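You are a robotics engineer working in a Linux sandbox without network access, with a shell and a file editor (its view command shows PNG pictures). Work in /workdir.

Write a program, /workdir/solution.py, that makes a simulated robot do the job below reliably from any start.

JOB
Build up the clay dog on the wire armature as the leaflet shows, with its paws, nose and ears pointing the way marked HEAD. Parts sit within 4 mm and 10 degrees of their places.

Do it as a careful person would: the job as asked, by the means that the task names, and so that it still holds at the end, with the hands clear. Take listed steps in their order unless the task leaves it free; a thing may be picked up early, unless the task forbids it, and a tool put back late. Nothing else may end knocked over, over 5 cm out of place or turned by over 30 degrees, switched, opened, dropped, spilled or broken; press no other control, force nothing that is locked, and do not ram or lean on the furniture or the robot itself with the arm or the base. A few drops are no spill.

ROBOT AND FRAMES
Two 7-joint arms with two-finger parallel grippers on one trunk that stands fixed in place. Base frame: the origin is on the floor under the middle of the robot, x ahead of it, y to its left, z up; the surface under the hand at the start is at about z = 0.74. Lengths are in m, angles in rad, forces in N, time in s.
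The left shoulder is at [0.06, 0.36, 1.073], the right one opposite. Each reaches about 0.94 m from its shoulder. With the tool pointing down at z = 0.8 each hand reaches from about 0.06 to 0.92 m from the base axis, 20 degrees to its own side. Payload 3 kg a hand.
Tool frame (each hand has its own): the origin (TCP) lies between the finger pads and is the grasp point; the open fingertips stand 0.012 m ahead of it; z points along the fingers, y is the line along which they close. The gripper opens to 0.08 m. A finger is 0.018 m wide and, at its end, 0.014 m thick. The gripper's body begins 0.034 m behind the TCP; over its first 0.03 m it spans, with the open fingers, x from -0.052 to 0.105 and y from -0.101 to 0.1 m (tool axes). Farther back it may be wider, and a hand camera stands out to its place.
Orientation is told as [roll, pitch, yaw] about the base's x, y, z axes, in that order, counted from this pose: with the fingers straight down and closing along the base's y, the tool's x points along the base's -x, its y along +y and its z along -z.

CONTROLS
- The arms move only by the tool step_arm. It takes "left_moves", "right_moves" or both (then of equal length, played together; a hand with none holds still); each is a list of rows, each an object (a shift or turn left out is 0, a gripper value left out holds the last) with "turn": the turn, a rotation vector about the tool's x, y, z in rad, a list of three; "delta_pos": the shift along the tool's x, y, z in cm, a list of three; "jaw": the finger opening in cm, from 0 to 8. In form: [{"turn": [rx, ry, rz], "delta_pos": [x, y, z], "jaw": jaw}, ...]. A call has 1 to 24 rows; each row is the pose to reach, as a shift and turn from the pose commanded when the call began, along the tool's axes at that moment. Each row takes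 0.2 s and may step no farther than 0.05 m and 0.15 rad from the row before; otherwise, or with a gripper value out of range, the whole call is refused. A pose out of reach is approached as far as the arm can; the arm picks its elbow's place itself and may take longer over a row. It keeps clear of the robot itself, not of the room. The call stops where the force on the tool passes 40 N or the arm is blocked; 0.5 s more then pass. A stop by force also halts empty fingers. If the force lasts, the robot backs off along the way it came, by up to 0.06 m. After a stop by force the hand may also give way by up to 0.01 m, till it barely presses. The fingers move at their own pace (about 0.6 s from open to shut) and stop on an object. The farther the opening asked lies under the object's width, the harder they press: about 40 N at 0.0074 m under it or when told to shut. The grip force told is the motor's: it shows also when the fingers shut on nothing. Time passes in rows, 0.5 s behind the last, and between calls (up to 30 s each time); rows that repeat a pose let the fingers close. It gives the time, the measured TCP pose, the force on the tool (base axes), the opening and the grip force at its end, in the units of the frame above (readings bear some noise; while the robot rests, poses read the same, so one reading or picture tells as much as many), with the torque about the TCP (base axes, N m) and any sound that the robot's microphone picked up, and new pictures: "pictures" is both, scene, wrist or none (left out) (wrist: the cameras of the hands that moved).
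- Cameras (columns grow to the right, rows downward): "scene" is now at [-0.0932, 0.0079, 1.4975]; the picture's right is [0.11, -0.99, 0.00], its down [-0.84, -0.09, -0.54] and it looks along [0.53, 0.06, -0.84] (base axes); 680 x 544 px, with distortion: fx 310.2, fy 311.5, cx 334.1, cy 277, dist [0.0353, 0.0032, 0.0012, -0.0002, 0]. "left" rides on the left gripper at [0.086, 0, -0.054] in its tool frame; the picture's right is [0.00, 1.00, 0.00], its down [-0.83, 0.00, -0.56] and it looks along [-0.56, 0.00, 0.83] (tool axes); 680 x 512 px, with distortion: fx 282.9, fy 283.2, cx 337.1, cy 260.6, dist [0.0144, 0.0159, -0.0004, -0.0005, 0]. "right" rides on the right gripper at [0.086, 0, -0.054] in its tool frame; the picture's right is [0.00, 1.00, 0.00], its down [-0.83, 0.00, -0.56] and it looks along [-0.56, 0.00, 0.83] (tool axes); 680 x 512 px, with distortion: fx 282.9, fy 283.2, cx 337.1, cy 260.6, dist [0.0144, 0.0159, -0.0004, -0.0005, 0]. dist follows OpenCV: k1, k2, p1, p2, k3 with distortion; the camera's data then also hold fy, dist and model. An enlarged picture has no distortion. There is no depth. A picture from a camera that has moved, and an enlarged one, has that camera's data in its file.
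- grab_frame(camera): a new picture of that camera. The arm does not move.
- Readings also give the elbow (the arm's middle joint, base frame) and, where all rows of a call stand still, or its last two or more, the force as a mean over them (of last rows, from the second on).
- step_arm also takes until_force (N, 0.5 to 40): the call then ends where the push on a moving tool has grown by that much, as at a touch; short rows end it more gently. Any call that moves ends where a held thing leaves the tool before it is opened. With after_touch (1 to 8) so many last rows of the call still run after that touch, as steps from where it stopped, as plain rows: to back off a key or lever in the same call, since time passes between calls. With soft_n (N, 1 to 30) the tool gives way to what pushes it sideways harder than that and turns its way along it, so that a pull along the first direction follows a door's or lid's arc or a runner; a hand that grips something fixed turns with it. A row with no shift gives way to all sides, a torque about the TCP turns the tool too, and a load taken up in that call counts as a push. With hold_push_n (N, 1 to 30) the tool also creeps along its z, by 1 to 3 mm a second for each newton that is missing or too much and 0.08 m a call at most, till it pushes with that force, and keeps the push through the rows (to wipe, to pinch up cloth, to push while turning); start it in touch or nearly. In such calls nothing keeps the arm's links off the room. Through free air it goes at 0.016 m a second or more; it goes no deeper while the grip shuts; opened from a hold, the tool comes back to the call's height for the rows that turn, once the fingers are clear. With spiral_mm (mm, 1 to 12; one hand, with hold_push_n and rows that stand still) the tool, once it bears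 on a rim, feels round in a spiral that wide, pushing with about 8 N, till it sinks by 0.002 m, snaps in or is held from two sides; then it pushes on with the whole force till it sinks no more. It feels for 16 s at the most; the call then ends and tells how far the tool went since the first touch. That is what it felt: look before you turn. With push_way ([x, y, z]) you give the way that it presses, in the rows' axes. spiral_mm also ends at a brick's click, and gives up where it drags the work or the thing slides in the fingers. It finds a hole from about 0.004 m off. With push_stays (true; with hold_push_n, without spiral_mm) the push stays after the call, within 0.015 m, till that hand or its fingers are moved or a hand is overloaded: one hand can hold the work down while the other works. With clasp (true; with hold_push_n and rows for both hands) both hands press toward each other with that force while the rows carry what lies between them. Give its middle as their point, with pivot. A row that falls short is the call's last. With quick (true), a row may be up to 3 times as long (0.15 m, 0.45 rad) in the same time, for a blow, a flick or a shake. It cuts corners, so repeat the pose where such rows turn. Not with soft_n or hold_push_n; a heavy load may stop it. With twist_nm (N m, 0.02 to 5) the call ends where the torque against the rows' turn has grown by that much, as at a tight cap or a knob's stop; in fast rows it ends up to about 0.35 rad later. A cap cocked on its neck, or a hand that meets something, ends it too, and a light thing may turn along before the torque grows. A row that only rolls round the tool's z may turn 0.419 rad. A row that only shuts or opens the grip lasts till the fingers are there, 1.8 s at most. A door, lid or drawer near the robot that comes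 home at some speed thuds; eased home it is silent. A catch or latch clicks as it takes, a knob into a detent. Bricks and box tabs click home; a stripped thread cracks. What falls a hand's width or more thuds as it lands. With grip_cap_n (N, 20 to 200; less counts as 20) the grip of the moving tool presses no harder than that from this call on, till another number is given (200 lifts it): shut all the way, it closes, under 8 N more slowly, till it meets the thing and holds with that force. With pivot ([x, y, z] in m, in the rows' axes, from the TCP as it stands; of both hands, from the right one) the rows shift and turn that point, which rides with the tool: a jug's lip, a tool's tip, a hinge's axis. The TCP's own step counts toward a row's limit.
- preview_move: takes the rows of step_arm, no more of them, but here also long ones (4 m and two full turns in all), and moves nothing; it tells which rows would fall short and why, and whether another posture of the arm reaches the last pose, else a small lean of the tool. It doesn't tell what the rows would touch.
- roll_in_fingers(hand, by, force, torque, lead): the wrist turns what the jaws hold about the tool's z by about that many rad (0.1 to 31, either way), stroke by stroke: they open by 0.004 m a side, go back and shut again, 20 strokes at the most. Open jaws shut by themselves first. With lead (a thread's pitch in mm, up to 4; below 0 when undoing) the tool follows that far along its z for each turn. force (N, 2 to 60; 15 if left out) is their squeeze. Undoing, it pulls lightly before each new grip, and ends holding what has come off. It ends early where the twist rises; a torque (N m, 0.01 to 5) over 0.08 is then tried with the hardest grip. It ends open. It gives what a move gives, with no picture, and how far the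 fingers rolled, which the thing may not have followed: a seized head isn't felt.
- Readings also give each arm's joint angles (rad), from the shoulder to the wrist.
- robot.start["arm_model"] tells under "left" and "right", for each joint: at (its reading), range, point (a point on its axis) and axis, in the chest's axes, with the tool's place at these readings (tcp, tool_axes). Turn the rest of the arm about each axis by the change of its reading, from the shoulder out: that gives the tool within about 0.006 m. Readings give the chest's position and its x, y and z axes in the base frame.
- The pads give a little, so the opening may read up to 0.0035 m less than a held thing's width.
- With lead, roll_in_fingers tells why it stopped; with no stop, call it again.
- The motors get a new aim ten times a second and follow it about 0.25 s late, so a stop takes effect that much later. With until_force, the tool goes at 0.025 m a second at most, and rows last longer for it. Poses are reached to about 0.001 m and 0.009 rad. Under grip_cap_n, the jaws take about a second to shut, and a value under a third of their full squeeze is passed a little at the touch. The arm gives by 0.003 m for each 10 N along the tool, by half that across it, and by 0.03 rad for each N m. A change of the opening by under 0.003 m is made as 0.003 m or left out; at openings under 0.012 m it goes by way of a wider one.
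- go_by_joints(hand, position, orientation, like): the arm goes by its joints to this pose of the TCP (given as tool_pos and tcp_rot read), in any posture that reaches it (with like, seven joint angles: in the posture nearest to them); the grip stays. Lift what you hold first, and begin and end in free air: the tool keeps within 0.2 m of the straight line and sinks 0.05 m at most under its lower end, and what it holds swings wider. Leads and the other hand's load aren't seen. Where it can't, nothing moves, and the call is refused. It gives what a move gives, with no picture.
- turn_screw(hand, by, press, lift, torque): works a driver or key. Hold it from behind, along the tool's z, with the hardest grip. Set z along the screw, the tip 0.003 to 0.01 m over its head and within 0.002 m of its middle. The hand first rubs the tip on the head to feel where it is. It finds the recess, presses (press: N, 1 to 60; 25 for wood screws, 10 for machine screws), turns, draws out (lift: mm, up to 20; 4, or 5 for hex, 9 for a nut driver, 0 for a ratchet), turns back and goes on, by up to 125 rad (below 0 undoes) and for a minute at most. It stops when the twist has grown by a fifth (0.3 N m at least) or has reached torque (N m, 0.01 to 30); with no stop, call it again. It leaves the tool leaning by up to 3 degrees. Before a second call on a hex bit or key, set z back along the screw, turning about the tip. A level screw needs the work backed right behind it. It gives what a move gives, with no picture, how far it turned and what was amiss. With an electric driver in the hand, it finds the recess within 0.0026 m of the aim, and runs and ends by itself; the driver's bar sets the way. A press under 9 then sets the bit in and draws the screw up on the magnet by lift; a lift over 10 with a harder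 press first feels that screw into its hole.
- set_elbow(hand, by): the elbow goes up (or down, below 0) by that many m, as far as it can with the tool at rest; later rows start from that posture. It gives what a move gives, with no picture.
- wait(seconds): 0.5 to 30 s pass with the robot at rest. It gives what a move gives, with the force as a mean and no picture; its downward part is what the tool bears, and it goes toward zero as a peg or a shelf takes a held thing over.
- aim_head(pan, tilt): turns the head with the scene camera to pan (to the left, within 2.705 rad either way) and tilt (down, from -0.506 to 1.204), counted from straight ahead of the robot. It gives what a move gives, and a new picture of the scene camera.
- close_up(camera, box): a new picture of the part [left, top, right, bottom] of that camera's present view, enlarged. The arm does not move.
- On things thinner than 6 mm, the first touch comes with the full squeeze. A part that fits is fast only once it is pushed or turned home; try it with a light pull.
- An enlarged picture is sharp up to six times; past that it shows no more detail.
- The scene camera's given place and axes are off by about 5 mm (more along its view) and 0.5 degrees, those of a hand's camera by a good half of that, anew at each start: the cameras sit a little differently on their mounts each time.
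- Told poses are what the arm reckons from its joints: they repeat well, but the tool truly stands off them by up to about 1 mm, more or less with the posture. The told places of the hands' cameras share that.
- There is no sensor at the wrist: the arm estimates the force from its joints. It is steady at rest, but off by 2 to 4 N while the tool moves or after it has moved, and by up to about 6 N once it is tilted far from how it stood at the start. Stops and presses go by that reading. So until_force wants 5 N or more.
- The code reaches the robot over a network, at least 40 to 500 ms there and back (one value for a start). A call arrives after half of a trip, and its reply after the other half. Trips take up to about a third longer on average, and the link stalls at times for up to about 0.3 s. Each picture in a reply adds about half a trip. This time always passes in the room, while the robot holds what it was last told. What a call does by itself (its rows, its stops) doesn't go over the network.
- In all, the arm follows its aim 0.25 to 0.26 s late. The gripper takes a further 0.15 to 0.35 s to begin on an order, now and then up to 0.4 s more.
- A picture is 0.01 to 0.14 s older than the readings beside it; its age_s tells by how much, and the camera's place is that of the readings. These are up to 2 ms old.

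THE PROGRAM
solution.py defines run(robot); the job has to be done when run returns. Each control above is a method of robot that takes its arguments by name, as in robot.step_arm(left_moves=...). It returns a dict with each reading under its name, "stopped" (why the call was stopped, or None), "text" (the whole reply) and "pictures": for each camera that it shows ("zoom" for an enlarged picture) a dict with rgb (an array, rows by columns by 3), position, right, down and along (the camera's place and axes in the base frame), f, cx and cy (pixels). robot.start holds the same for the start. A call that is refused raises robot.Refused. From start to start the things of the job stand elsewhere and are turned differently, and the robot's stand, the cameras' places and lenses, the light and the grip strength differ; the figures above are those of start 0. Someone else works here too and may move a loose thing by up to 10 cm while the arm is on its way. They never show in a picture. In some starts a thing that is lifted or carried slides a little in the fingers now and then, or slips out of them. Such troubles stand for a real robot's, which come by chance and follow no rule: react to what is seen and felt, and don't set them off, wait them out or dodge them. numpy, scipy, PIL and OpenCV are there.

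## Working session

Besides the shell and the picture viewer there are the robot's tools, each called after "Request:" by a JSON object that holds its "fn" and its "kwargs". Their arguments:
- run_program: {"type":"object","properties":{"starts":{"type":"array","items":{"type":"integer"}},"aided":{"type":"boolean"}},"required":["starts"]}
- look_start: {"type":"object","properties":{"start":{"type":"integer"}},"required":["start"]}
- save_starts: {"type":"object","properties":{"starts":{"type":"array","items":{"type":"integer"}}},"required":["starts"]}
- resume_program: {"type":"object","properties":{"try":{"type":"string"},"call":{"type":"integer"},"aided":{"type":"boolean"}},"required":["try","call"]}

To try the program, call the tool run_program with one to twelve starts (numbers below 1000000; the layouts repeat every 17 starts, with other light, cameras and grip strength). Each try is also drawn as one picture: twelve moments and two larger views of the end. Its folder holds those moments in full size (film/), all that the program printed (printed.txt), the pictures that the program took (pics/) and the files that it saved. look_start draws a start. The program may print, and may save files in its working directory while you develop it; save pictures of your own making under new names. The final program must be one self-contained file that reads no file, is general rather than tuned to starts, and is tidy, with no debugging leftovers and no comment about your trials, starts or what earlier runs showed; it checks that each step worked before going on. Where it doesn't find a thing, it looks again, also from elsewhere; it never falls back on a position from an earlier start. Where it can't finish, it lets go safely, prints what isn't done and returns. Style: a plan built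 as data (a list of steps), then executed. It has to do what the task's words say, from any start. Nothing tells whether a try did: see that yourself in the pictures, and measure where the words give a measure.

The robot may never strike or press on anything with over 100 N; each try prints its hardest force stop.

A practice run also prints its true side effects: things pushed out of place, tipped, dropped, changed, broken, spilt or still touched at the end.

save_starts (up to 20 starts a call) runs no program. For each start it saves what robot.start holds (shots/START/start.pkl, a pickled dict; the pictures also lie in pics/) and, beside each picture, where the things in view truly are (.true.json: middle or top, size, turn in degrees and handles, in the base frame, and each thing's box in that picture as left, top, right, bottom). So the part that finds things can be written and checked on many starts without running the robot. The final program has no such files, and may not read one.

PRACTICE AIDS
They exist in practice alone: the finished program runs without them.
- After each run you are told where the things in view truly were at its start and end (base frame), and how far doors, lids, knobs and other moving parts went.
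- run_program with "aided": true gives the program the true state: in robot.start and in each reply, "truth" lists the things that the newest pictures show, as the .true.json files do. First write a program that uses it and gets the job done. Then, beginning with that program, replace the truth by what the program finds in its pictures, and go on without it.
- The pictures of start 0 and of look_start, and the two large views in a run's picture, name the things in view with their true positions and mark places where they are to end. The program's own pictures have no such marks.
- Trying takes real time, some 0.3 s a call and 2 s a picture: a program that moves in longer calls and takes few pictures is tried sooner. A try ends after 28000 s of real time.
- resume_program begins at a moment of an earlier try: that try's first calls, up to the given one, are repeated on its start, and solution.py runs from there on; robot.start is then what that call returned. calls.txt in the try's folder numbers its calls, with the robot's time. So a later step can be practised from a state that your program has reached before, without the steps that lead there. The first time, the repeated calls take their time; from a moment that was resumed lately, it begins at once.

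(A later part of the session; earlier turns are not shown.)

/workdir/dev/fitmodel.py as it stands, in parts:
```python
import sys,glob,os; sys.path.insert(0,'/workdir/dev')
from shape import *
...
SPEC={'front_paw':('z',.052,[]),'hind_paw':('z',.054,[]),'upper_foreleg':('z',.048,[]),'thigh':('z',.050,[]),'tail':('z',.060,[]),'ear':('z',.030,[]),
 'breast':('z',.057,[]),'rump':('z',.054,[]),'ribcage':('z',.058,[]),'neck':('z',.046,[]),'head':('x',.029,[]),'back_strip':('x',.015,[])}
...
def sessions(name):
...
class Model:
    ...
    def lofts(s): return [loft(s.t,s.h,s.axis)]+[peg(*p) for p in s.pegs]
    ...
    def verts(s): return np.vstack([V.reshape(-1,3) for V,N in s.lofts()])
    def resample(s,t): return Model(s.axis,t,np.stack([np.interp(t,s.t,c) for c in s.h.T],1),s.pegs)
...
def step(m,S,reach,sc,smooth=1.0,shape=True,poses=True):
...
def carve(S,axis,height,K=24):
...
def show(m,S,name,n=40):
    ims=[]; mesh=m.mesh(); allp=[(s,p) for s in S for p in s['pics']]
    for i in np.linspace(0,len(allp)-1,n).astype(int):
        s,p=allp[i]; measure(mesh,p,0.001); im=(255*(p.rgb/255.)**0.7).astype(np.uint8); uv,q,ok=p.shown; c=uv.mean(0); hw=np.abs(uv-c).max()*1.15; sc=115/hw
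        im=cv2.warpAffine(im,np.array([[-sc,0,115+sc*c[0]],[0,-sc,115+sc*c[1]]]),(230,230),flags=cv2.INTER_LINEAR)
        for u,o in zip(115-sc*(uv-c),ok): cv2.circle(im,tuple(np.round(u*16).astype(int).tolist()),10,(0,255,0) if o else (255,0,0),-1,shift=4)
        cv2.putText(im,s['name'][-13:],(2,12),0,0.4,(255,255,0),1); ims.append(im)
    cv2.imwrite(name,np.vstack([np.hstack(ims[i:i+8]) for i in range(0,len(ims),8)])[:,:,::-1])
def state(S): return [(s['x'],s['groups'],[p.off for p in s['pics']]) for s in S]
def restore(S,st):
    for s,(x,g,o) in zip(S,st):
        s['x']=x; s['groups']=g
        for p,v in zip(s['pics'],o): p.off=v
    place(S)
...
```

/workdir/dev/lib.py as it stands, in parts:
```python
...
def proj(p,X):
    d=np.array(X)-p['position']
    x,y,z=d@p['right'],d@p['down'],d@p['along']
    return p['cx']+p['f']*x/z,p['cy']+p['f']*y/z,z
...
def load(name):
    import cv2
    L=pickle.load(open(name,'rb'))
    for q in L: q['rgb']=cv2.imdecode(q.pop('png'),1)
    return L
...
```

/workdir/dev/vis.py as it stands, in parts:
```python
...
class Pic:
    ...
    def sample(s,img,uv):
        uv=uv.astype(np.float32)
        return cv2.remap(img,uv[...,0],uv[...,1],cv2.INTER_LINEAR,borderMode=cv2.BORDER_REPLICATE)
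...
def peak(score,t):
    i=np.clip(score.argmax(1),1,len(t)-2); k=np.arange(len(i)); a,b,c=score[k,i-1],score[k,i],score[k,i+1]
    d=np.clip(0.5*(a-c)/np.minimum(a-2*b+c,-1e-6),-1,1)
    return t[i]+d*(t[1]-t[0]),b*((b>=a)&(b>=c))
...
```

View /workdir/v/fit_front_paw.png

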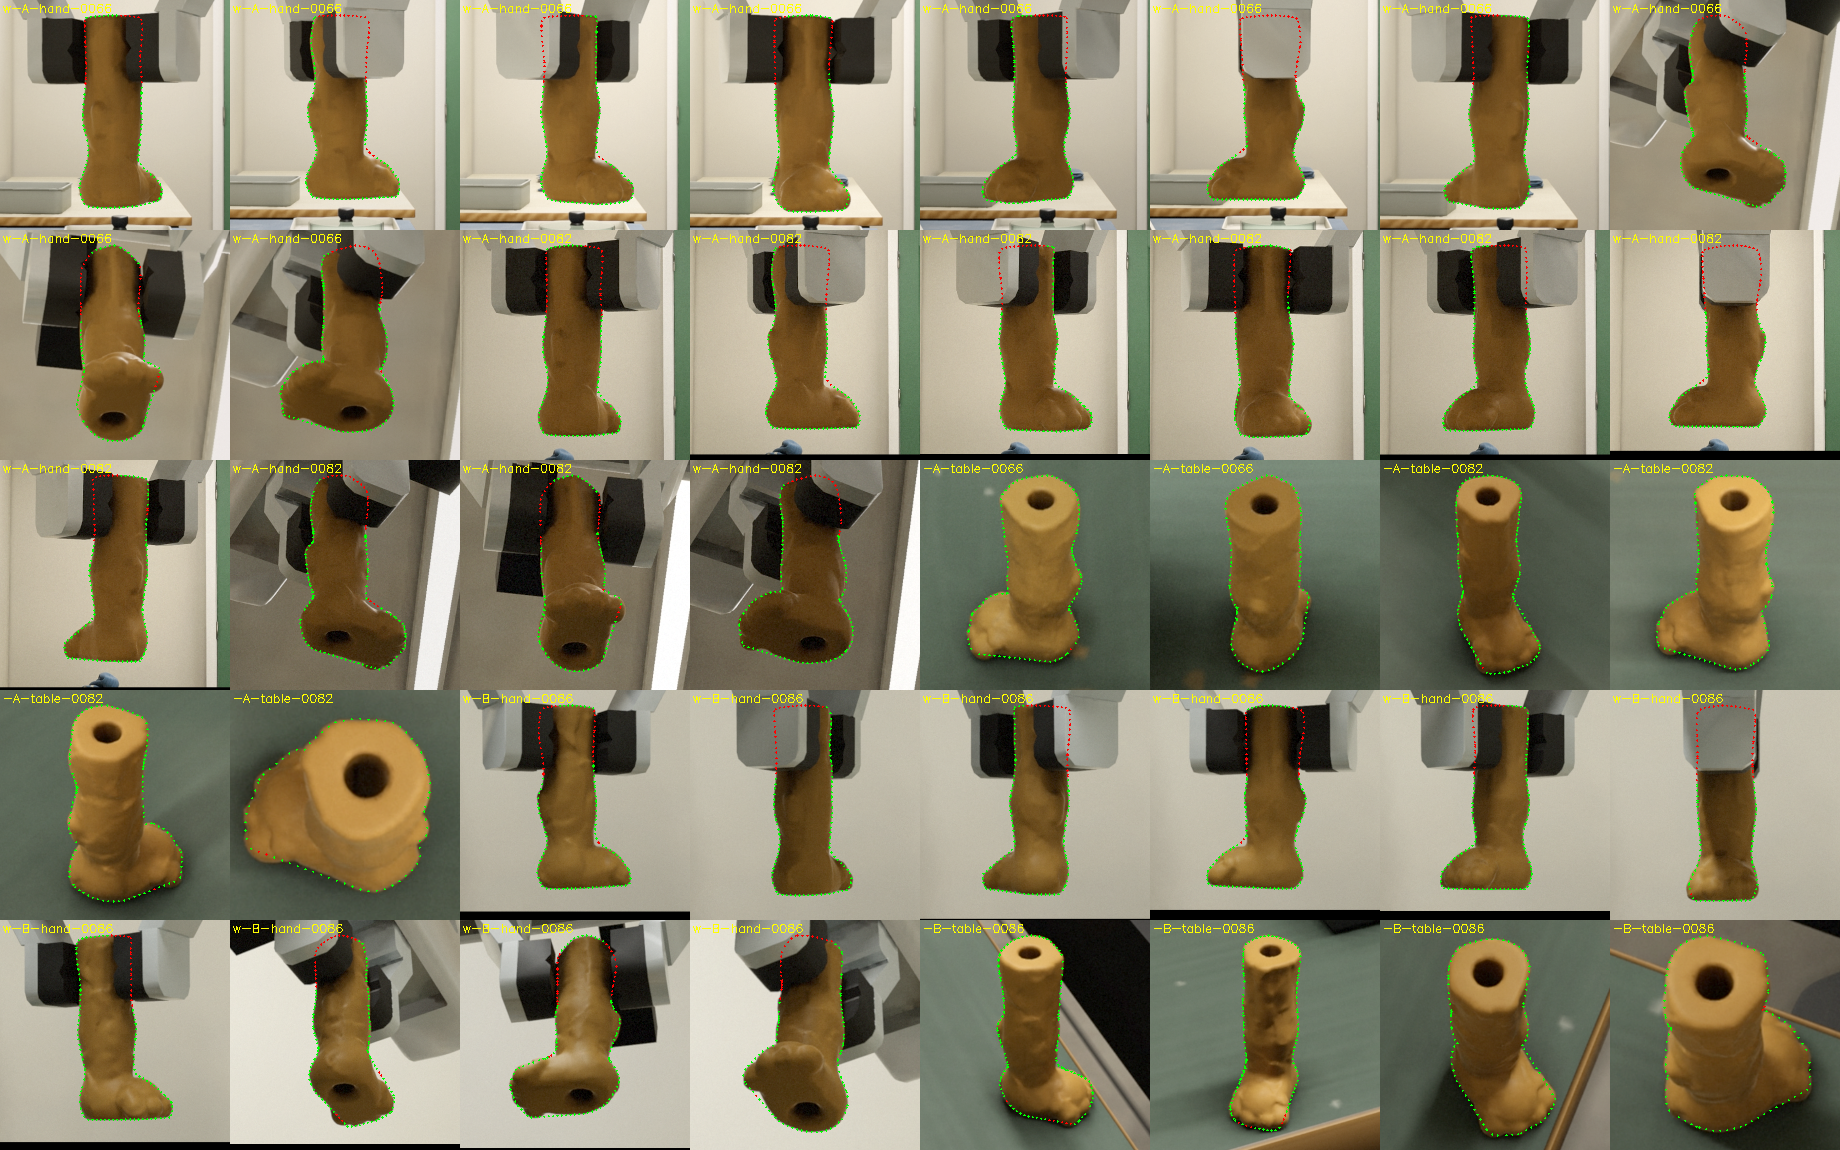

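```bash
cd /workdir; python3 dev/fitmodel.py hind_paw upper_foreleg thigh tail ear breast rump ribcage neck head back_strip
```

```text
hind_paw 4 top None
 size [34.5  16.91 53.17] [35. 19. 54.] pegs []
   hind_paw-A-hand-0086           2560 med 0.080 mean 0.005 [ 0.23 -0.38 -0.43] [ 0.85 -0.4  -0.58]
   hind_paw-A-table-0086          1054 med 0.117 mean -0.044 [ 0.03  0.01 -0.52] [ 0.21 -0.44  0.02]
   hind_paw-B-hand-0086           2442 med 0.090 mean 0.005 [-0.02 -2.09 -1.1 ] [0.45 0.17 0.17]
   hind_paw-B-table-0086          765 med 0.108 mean -0.029 [-0.02  0.01 -0.73] [-0.18  0.55 -0.01]
upper_foreleg 4 top None
 size [31.22 23.02 47.48] [31. 23. 48.] pegs []
   upper_foreleg-A-hand-0086      2264 med 0.057 mean 0.001 [-0.65 -0.24 -0.71] [ 0.13  0.35 -0.08]
   upper_foreleg-A-table-0086     1123 med 0.103 mean -0.030 [ 0.    0.02 -0.52] [-0.5   0.68  0.06]
   upper_foreleg-B-hand-0086      2170 med 0.065 mean -0.000 [ 0.24 -0.42  0.76] [0.04 0.45 0.04]
   upper_foreleg-B-table-0086     640 med 0.076 mean -0.011 [-0.02 -0.01  0.05] [ 0.23 -0.35 -0.07]
thigh 4 top None
 size [41.62 24.45 49.2 ] [42. 25. 50.] pegs []
   thigh-A-hand-01023             2555 med 0.076 mean 0.001 [ 0.22 -0.03  0.49] [ 0.39 -0.05  0.58]
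   thigh-A-table-0086             955 med 0.119 mean -0.030 [ 0.02 -0.02  0.02] [ 0.2  -0.58  0.37]
   thigh-A-table-01023            964 med 0.122 mean -0.019 [ 0.03 -0.02 -0.18] [-0.04  0.2  -0.27]
   thigh-B-hand-01023             2494 med 0.088 mean -0.000 [0.31 1.56 1.12] [-0.94  0.49  1.23]
   thigh-B-table-01023            609 med 0.113 mean -0.011 [-0.01  0.    0.08] [ 0.33  0.68 -0.32]
tail 8 top None
 size [22.47 16.43 58.62] [22. 17. 60.] pegs []
   tail-A-hand-0082               1802 med 0.050 mean 0.007 [-0.33  0.1  -0.02] [-0.78  0.35  0.09]
   tail-A-table-0082              263 med 0.072 mean -0.014 [0.01 0.02 0.14] [-0.5   0.32 -0.04]
   tail-B-hand-0082               1602 med 0.062 mean 0.007 [-0.   14.28 -1.02] [-2.06 -0.63  2.87]
   tail-B-table-0082              471 med 0.063 mean -0.014 [-0.05  0.03 -0.25] [-0.1  -0.08  0.  ]
   tail-C-hand-0101               2342 med 0.059 mean 0.002 [ 1.13 -0.48 -0.12] [ 0.15  1.23 -2.97]
   tail-C-hand-01040              2225 med 0.044 mean -0.002 [ 1.8  -0.07 -0.92] [-0.05  1.13  0.81]
   tail-C-table-0101              3319 med 0.082 mean -0.016 [ 0.04 -0.02 -0.19] [ 0.14  0.05 -0.48]
   tail-C-table-01040             1420 med 0.068 mean -0.022 [-0.01 -0.03 -0.01] [0.28 0.46 0.42]
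ear 5 top None
 size [15.04 14.85 28.84] [15. 15. 30.] pegs []
   ear-A-hand-0082                955 med 0.052 mean -0.000 [-1.08  0.39  0.7 ] [ 0.4  -0.55 -0.  ]
   ear-A-table-0082               432 med 0.075 mean -0.014 [-0.01  0.01 -0.25] [ 0.14 -0.1   0.18]
   ear-B-hand-0082                964 med 0.049 mean 0.002 [-0.25  2.44 -9.64] [ 1.06 -3.06  0.06]
   ear-B-table-0082               321 med 0.096 mean 0.001 [ 0.02 -0.    0.25] [-0.6  -1.15  0.26]
   ear-C-hand-0101                1205 med 0.067 mean 0.007 [-1.19  0.07  6.86] [-0.54  0.53 -0.9 ]
   ear-C-table-0101               1646 med 0.078 mean -0.016 [ 0.   -0.01 -0.16] [-0.06  0.59 -0.36]
breast 4 top [ 0.68  0.32 63.17]
 size [64.83 52.33 51.28] [65. 53. 72.] pegs []
   breast-A-hand-0066             3595 med 0.124 mean -0.004 [ 0.01  0.19 -0.4 ] [-0.61  0.93 -0.62]
   breast-A-table-0066            1734 med 0.187 mean -0.015 [ 0.02  0.   -0.42] [-0.39  0.03 -0.15]
   breast-B-hand-01040            3672 med 0.148 mean -0.006 [ 0.14 -0.34 -0.52] [-2.01  0.75 -0.35]
   breast-B-table-01040           1286 med 0.175 mean -0.026 [ 0.03 -0.   -0.71] [-0.56  0.11  0.22]
rump 4 top [ 3.13 -6.83 58.43]
 size [57.09 51.18 47.09] [57. 52. 62.] pegs []
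   rump-A-hand-0086               3359 med 0.107 mean -0.010 [0.27 0.32 0.46] [ 0.18  0.65 -0.86]
   rump-A-table-0086              990 med 0.195 mean -0.010 [-0.02 -0.04  0.28] [-0.14  0.33  0.38]
   rump-B-hand-01023              3117 med 0.113 mean -0.009 [-0.1  -0.07  0.44] [2.59 0.41 0.46]
   rump-B-table-01023             1056 med 0.173 mean -0.021 [-0.   -0.03 -0.03] [ 0.55  0.04 -0.39]
ribcage 3 top [ 1.23  0.49 63.75]
 size [70.1  47.41 57.06] [70. 49. 66.] pegs []
   ribcage-A-hand-01023           3897 med 0.105 mean 0.001 [ 0.32 -0.28  0.98] [1.19 0.01 0.55]
   ribcage-A-table-0086           1332 med 0.155 mean -0.012 [ 0.03 -0.15  0.86] [ 1.25 -0.07  0.28]
   ribcage-A-table-01023          1305 med 0.164 mean -0.003 [ 0.03 -0.13  0.8 ] [ 0.73 -0.56 -0.37]
neck 3 top [ 5.   -0.05 52.73]
 size [45.84 33.95 43.51] [46. 34. 60.] pegs []
   neck-A-hand-0082               2733 med 0.071 mean -0.006 [ 0.31 -0.02  0.47] [-0.19 -0.18  0.12]
   neck-A-table-0082              1433 med 0.148 mean -0.012 [-0.02  0.1   0.3 ] [-0.07 -0.2   0.07]
   neck-B-hand-0082               2749 med 0.095 mean -0.008 [ -1.19 -11.09  -5.09] [ 6.69  1.12 -0.7 ]
   neck-B-table-0082              936 med 0.135 mean -0.012 [ 0.01  0.07 -0.44] [-0.17 -0.07 -0.03]
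head 5 top [-14.24  -0.14  34.33]
 size [68.91 35.93 29.1 ] [70. 37. 38.] pegs []
   head-A-hand-01040              2770 med 0.093 mean 0.001 [-0.06  0.08 -0.52] [ 0.02  0.29 -0.34]
   head-A-table-0082              1173 med 0.162 mean -0.006 [-0.01 -0.01  0.29] [-0.    0.8  -0.44]
   head-A-table-01040             1432 med 0.136 mean -0.012 [-0.02  0.   -0.17] [ 0.64 -0.52  0.03]
   head-B-hand-01040              3118 med 0.101 mean -0.003 [-0.78 -0.81  0.19] [-3.63 -0.19 -0.29]
   head-B-table-01040             1347 med 0.138 mean -0.012 [-0.01 -0.01 -0.46] [-0.24 -0.22  0.16]
back_strip 7 top None
 size [107.1   26.96  14.67] [108.  27.  15.] pegs []
   back_strip-A-hand-01040        3586 med 0.090 mean -0.014 [-0.01  0.2   0.9 ] [-0.33 -1.02 -1.15]
   back_strip-A-table-0082        1632 med 0.097 mean -0.002 [ 0.02 -0.02  0.21] [-0.17  0.01 -0.73]
   back_strip-A-table-01040       1763 med 0.095 mean -0.012 [-0.07  0.12  0.23] [-0.55  0.13 -0.24]
   back_strip-B-hand-0082         3640 med 0.079 mean 0.003 [-0.22  0.47 -0.59] [ 1.15  0.22 -0.99]
   back_strip-B-table-0082        1520 med 0.109 mean 0.004 [ 0.03 -0.08  0.26] [ 0.63 -0.6  -0.67]
```

```bash
cd /workdir; python3 -c "
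import cv2,numpy as np
I=[cv2.imread(f'v/fit_{n}.png') for n in ('breast','rump','ribcage','neck','head')]
cv2.imwrite('v/a.png',np.vstack([np.hstack([i[:230,:230*5],i[460:690,230*3:230*6]]) for i in I]+[np.hstack([i[920:,230*5:] for i in I[:2]]+[I[3][920:,230*6:]])]))
"
```

```text
(no output)
```

View /workdir/v/a.png

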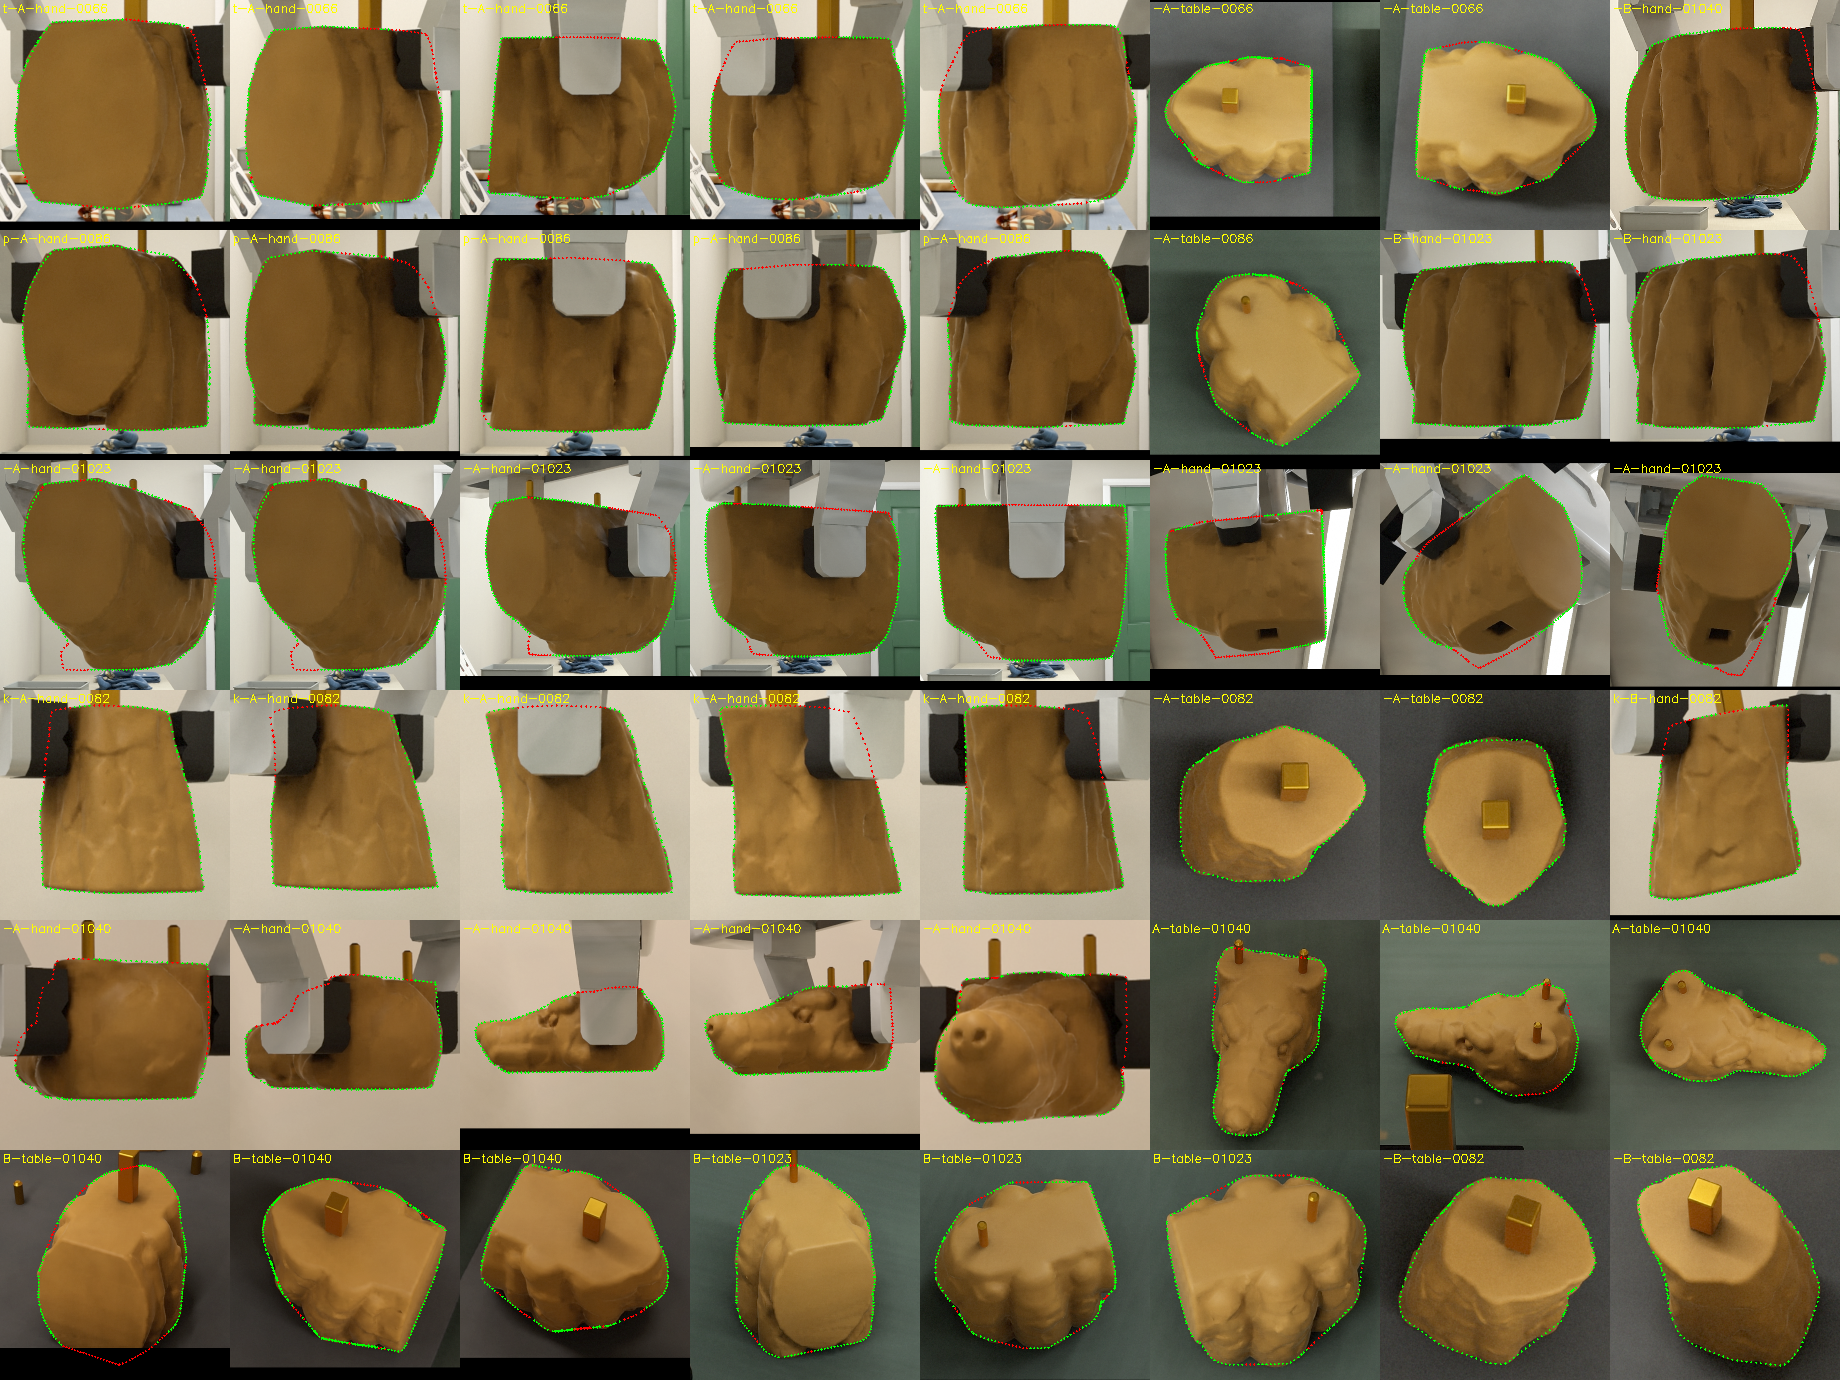

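```bash
cd /workdir; cat > dev/fit2.py <<'E'
import sys; sys.path.insert(0,'/workdir/dev')
from fitmodel import *
PEG={'breast':[(.002,0,.05,.071,.003,4)],'rump':[(-.012,0,.046,.061,.0015,12)],'neck':[(.005,0,.042,.059,.003,4)],'head':[(-.016,.0115,.027,.037,.0013,12),(-.016,-.0115,.027,.037,.0013,12)],
 'ribcage':[(.018,0,.055,.065,.0015,12),(-.018,0,.055,.065,.0015,12)]}
def rect(S,z,side,half=(.04,.03),res=.0002,minel=25):
    xs,ys=np.arange(-half[0],half[0],res),np.arange(half[1],-half[1],-res); P=np.stack(list(np.meshgrid(xs,ys))+[np.full((len(ys),len(xs)),z)],-1); I=[]
    for s in S:
        for p in s['pics']:
            c=app(inv(p.M),p.C[:3,3])-[0,0,z]
            if side*c[2]/np.linalg.norm(c)<np.sin(np.radians(minel)): continue
            im=p.sample(p.rgb,p.proj(app(p.M,P))[0]).astype(np.float32); I.append(im/np.percentile(im[...,0],90))
    return np.mean(I,0),xs,ys
if __name__=='__main__':
  for name in sys.argv[1:]:
    axis,height,_=SPEC[name]; S=sessions(name); d,st=pickle.load(open(f'/workdir/dev/mod/{name}.pkl','rb')); m=Model(**d); restore(S,st)
    top=m.verts()[:,2].max()
    if name=='ribcage': m,_=carve([s for s in S if s['kind']=='hand'],axis,top)
    for reach,sc in ((.003,.002),(.003,.002),(.003,.001),(.003,.001),(.002,.0007),(.002,.0005),(.0015,.0003),(.0015,.0003)):
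        m,r=step(m,S,reach,sc,smooth=0.3)
    if name in PEG:
        m.pegs=[list(p) for p in PEG[name]]
        for p in m.pegs:   # coarse search of the peg in the side views
            xs=p[0]+np.arange(-.008,.008,.0004); ys=p[1]+np.arange(-.004,.004,.0004); P=np.stack(np.meshgrid(xs,ys,[top+.004]),-1).reshape(-1,3); v=np.zeros(len(P))
            for s in S:
                for q in s['pics']:
                    uv=q.proj(app(q.M,P))[0]; v+=q.sample(q.F,uv[None])[0]>3
            p[:2]=P[v>=v.max()-1].mean(0)[:2]
        for reach,sc in ((.002,.001),(.002,.0007),(.002,.0005),(.0015,.0003),(.001,.0003)): m,r=step(m,S,reach,sc,smooth=0.3)
    print(name,'z',m.verts()[:,2].min()*1e3,m.lofts()[0][0][...,2].max()*1e3,'med',np.median(abs(r))*1e3,' size',np.ptp(m.verts(),axis=0)*1e3,S[0]['size']*1e3,'pegs',np.array([p[:5] for p in m.pegs])*1e3); show(m,S,f'/workdir/v/fit_{name}.png')
    z0=m.verts()[:,2].min(); z1=m.lofts()[0][0][...,2].max()
    pickle.dump((m.__dict__,state(S)),open(f'/workdir/dev/mod/{name}2.pkl','wb'))
    hv=(.06,.02) if name=='back_strip' else (.04,.03)
    pickle.dump([rect(S,z0+.0001,-1,hv,.0001),rect(S,m.pegs[0][3] if m.pegs else z1,1,hv,.0001)],open(f'/workdir/dev/mod/{name}_rect.pkl','wb'))
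E
python3 dev/fit2.py front_paw hind_paw upper_foreleg thigh tail ear breast rump ribcage neck head back_strip
cat > dev/t8.py <<'E'
import sys; sys.path.insert(0,'/workdir/dev')
from fitmodel import *
ims=[]
for name in SPEC:
    for k,(im,xs,ys) in enumerate(pickle.load(open(f'/workdir/dev/mod/{name}_rect.pkl','rb'))):
        im=np.clip(im*220,0,255).astype(np.uint8); h,w=im.shape[:2]
        if name=='back_strip': im=cv2.copyMakeBorder(im[:,300:900],100,100,0,0,0)
        else: im=im[:,100:700]
        im=np.ascontiguousarray(cv2.resize(im[:600,:600],(300,300),interpolation=cv2.INTER_AREA))
        for v in range(0,301,50): im[v-1 if v else 0,::4]=(0,255,255); im[::4,v-1 if v else 0]=(0,255,255)
        cv2.putText(im,name+(' top' if k else ' bottom'),(2,12),0,0.45,(255,255,255),1); ims.append(im)
cv2.imwrite('/workdir/v/a.png',np.vstack([np.hstack(ims[i:i+6]) for i in range(0,len(ims),6)])[:,:,::-1])
E
python3 dev/t8.py
```

```text
front_paw z 0.4490423096185482 51.699299575018784 med 0.07955902430947662  size [27.86 17.17 51.25] [28. 19. 52.] pegs []
hind_paw z 0.49416280886543495 53.7889462947564 med 0.07394360361103261  size [34.59 17.97 53.29] [35. 19. 54.] pegs []
upper_foreleg z 0.24398589736797704 47.770412147583315 med 0.06244265667719982  size [31.25 23.08 47.53] [31. 23. 48.] pegs []
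thigh z 0.46712150128812524 49.76414269452536 med 0.0806690752016559  size [41.67 24.66 49.3 ] [42. 25. 50.] pegs []
tail z 0.49891988267599113 59.22684032115159 med 0.055341975782495695  size [22.44 16.5  58.73] [22. 17. 60.] pegs []
ear z 0.44285435399825906 29.433691822133106 med 0.05847890962459954  size [15.09 14.93 28.99] [15. 15. 30.] pegs []
breast z 0.8525243963771689 52.155118533480284 med 0.1311361335764299  size [64.96 52.66 71.23] [65. 53. 72.] pegs [[ 4.21 -1.11 50.   72.09  2.8 ]]
rump z 0.5663116392807901 47.653977429513574 med 0.10923096475725247  size [57.2  51.25 61.  ] [57. 52. 62.] pegs [[-11.96  -0.3   46.    61.57   1.29]]
ribcage z 0.6496368346675871 57.80047369062635 med 0.1188522280894215  size [70.09 47.75 65.27] [70. 49. 66.] pegs [[  9.1    0.65  55.    65.76   1.29]
 [-26.76   1.01  55.    65.92   1.3 ]]
neck z 0.6719097689393344 44.23712328743088 med 0.08594469293306262  size [45.78 34.11 59.58] [46. 34. 60.] pegs [[ 6.07 -0.31 42.   60.25  2.8 ]]
head z 0.8613376113756563 29.83597528890554 med 0.08888642838135583  size [69.49 36.37 37.64] [70. 37. 38.] pegs [[-20.09  10.18  27.    38.5    1.29]
 [-20.25 -10.78  27.    38.46   1.29]]
back_strip z 0.3488685109196633 15.266015241368846 med 0.08907966196878073  size [107.52  27.22  14.92] [108.  27.  15.] pegs []
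```

View /workdir/v/a.png

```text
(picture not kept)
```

```bash
cd /workdir; cat > dev/fit3.py <<'E'
import sys; sys.path.insert(0,'/workdir/dev')
from fitmodel import *
from scipy.ndimage import map_coordinates,gaussian_filter
HOLE={'front_paw':[(-4.3,0,3.7,0)],'hind_paw':[(-.4,.6,3.7,0)],'upper_foreleg':[(1.5,-.4,3.8,0)],'thigh':[(-4.2,-.3,3.8,0)],'tail':[(3.5,-.3,2.7,0)],'ear':[(0,-.7,2.7,0)],
'breast':[(-3.8,13.3,3.7,0),(-3.8,-15.7,3.7,0)],'rump':[(-.3,14.1,3.7,0),(-.3,-14.8,3.7,0)],'ribcage':[(7.1,.2,4.5,1)],'neck':[(-4.8,-.6,4.3,1)],'head':[(-17,-.3,4.6,1)],'back_strip':[(17.8,-.5,3.4,0),(-17.8,-.5,3.4,0)]}
def fithole(im,xs,ys,x,y,r,sq):
    g=gaussian_filter(im[...,0],1.5); a=np.radians(np.arange(0,360,4.)); x,y,r=x/1e3,y/1e3,r/1e3; ang=0
    for it in range(4):
        if sq:
            s=np.tile(np.linspace(-.6,.6,20),4)*r; b=np.repeat(np.arange(4)*np.pi/2,20)+ang; n=np.c_[np.cos(b),np.sin(b)]; P=[x,y]+r*n+s[:,None]*np.c_[-n[:,1],n[:,0]]
        else: n=np.c_[np.cos(a),np.sin(a)]; P=[x,y]+r*n; s=0*a
        t=np.arange(-.0008,.00081,.00005); Q=P[:,None]+t[:,None]*n[:,None]
        pr=map_coordinates(g,[(ys[0]-Q[...,1])/1e-4,(Q[...,0]-xs[0])/1e-4],order=1); d,v=peak(np.gradient(pr,axis=1),t); w=v>0
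        u=np.linalg.lstsq(np.c_[n,np.ones(len(n)),-s][w],d[w],rcond=None)[0]; x+=u[0];y+=u[1];r+=u[2];ang+=u[3]*sq
    return x,y,r,ang,np.std(d[w])
def shift(m,d):
    K=m.h.shape[1]; a=2*np.pi*np.arange(K)/K; u,v,t=d if m.axis=='z' else d[[1,2,0]]
    return Model(m.axis,m.t-t,m.h-u*np.cos(a)-v*np.sin(a),[[p[0]-d[0],p[1]-d[1],p[2]-d[2],p[3]-d[2],p[4],p[5]] for p in m.pegs])
out={}
for name in SPEC:
    (b,xs,ys),(t,_,_)=pickle.load(open(f'/workdir/dev/mod/{name}_rect.pkl','rb')); H=np.array([fithole(b,xs,ys,*h) for h in HOLE[name]])
    print(name,[(np.round(h[:3]*1e3,2).tolist(),round(np.degrees(h[3]),1),round(h[4]*1e3,2)) for h in H],'top',np.array(fithole(t,xs,ys,*HOLE[name][0][:2],3,0))*1e3 if name in list(SPEC)[:4] else '')
    S=sessions(name); d,st=pickle.load(open(f'/workdir/dev/mod/{name}2.pkl','rb')); m=Model(**d); restore(S,st)
    full=m; keep=list(range(len(m.t))); n={'ear':9,'neck':8,'upper_foreleg':9,'thigh':10,'tail':11,'head':15,'back_strip':12,'front_paw':13,'hind_paw':13}.get(name,11)
    while len(keep)>n:
        err=[((Model(m.axis,full.t[k],full.h[k],[]).resample(full.t).h-full.h)**2).sum() for k in [keep[:i]+keep[i+1:] for i in range(1,len(keep)-1)]]
        keep.pop(1+int(np.argmin(err)))
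    m=Model(m.axis,full.t[keep],full.h[keep],full.pegs)
    for reach,sc in ((.002,.0005),(.0015,.0004),(.0015,.0004)): m,r=step(m,S,reach,sc,smooth=0.2,poses=False)
    zb=np.median(np.sort(m.lofts()[0][0][...,2].min(1))[:5]) if m.axis=='x' else m.t[0]
    o=np.r_[H[:,:2].mean(0),zb]; m2=shift(m,o); out[name]=dict(m=m2.__dict__,origin=o,holes=H[:,:2]-o[:2]); show(m,S,f'/workdir/v/fit_{name}.png')
    print('    med %.3f p90 %.3f'%tuple(np.percentile(abs(r),[50,90])*1e3),'origin',o*1e3,'box',m2.verts().min(0)*1e3,m2.lofts()[0][0].reshape(-1,3).max(0)*1e3,'pegs',np.array([p[:5] for p in m2.pegs]).ravel()*1e3)
pickle.dump(out,open('/workdir/dev/mod/final.pkl','wb'))
E
python3 dev/fit3.py
```

```text
front_paw [([-4.2, 0.07, 3.71], np.float64(0.0), np.float64(0.06))] top [-4.2   0.17  3.    0.    0.02]
    med 0.094 p90 0.356 origin [-4.2   0.07  0.45] box [-10.    -8.75   0.  ] [18.08  8.5  51.25] pegs []
hind_paw [([-0.5, 0.51, 3.81], np.float64(0.0), np.float64(0.04))] top [-0.35  0.54  2.96  0.    0.02]
    med 0.097 p90 0.370 origin [-0.5   0.51  0.5 ] box [-17.11  -8.24   0.  ] [17.28  9.92 53.28] pegs []
upper_foreleg [([1.53, -0.37, 3.9], np.float64(0.0), np.float64(0.04))] top [ 1.58 -0.44  2.94  0.    0.02]
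    med 0.081 p90 0.252 origin [ 1.53 -0.37  0.24] box [-17.11 -11.56   0.  ] [14.21 11.52 47.52] pegs []
thigh [([-4.31, -0.31, 3.96], np.float64(0.0), np.float64(0.07))] top [-4.02 -0.13  2.99  0.    0.03]
    med 0.096 p90 0.315 origin [-4.31 -0.31  0.47] box [-16.89 -12.     0.  ] [24.74 12.55 49.28] pegs []
tail [([3.55, -0.15, 2.67], np.float64(0.0), np.float64(0.04))] top 
    med 0.084 p90 0.254 origin [ 3.55 -0.15  0.51] box [-14.62  -8.26   0.  ] [ 7.85  8.09 58.59] pegs []
ear [([-0.09, -0.68, 2.78], np.float64(0.0), np.float64(0.06))] top 
    med 0.068 p90 0.209 origin [-0.09 -0.68  0.44] box [-8.08 -7.2   0.  ] [ 7.14  7.62 28.99] pegs []
breast [([-3.92, 13.36, 3.66], np.float64(0.0), np.float64(0.06)), ([-3.74, -15.64, 3.66], np.float64(0.0), np.float64(0.04))] top 
    med 0.144 p90 0.643 origin [-3.83 -1.14  0.86] box [-27.95 -26.35   0.  ] [37.17 26.26 51.27] pegs [ 8.04  0.02 49.14 71.22  2.8 ]
rump [([-0.3, 14.15, 3.76], np.float64(0.0), np.float64(0.06)), ([-0.33, -14.82, 3.79], np.float64(0.0), np.float64(0.05))] top 
    med 0.121 p90 0.545 origin [-0.32 -0.34  0.58] box [-28.56 -25.82   0.  ] [28.44 25.5  47.05] pegs [-11.64   0.04  45.42  60.99   1.29]
ribcage [([6.94, 0.24, 4.56], np.float64(-0.2), np.float64(0.07))] top 
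    med 0.120 p90 0.554 origin [6.94 0.24 0.66] box [-42.94 -23.57   0.  ] [26.97 23.9  57.17] pegs [  2.16   0.38  54.34  65.1    1.28 -33.69   0.76  54.34  65.28   1.3 ]
neck [([-4.88, -0.33, 4.17], np.float64(0.0), np.float64(0.03))] top 
    med 0.099 p90 0.346 origin [-4.88 -0.33  0.69] box [-18.22 -16.81   0.  ] [27.6  17.08 43.49] pegs [10.95  0.01 41.31 59.56  2.8 ]
head [([-16.9, -0.27, 4.64], np.float64(2.2), np.float64(0.12))] top 
    med 0.131 p90 0.478 origin [-16.9   -0.27   0.91] box [-17.73 -18.13  -0.1 ] [51.72 18.45 29.16] pegs [ -3.19  10.47  26.09  37.6    1.29  -3.36 -10.51  26.09  37.58   1.29]
back_strip [([17.8, -0.28, 3.66], np.float64(0.0), np.float64(0.27)), ([-17.81, -0.49, 3.55], np.float64(0.0), np.float64(0.21))] top 
    med 0.119 p90 0.394 origin [-0.01 -0.38  0.42] box [-53.81 -13.46  -0.05] [53.58 13.42 14.69] pegs []
```

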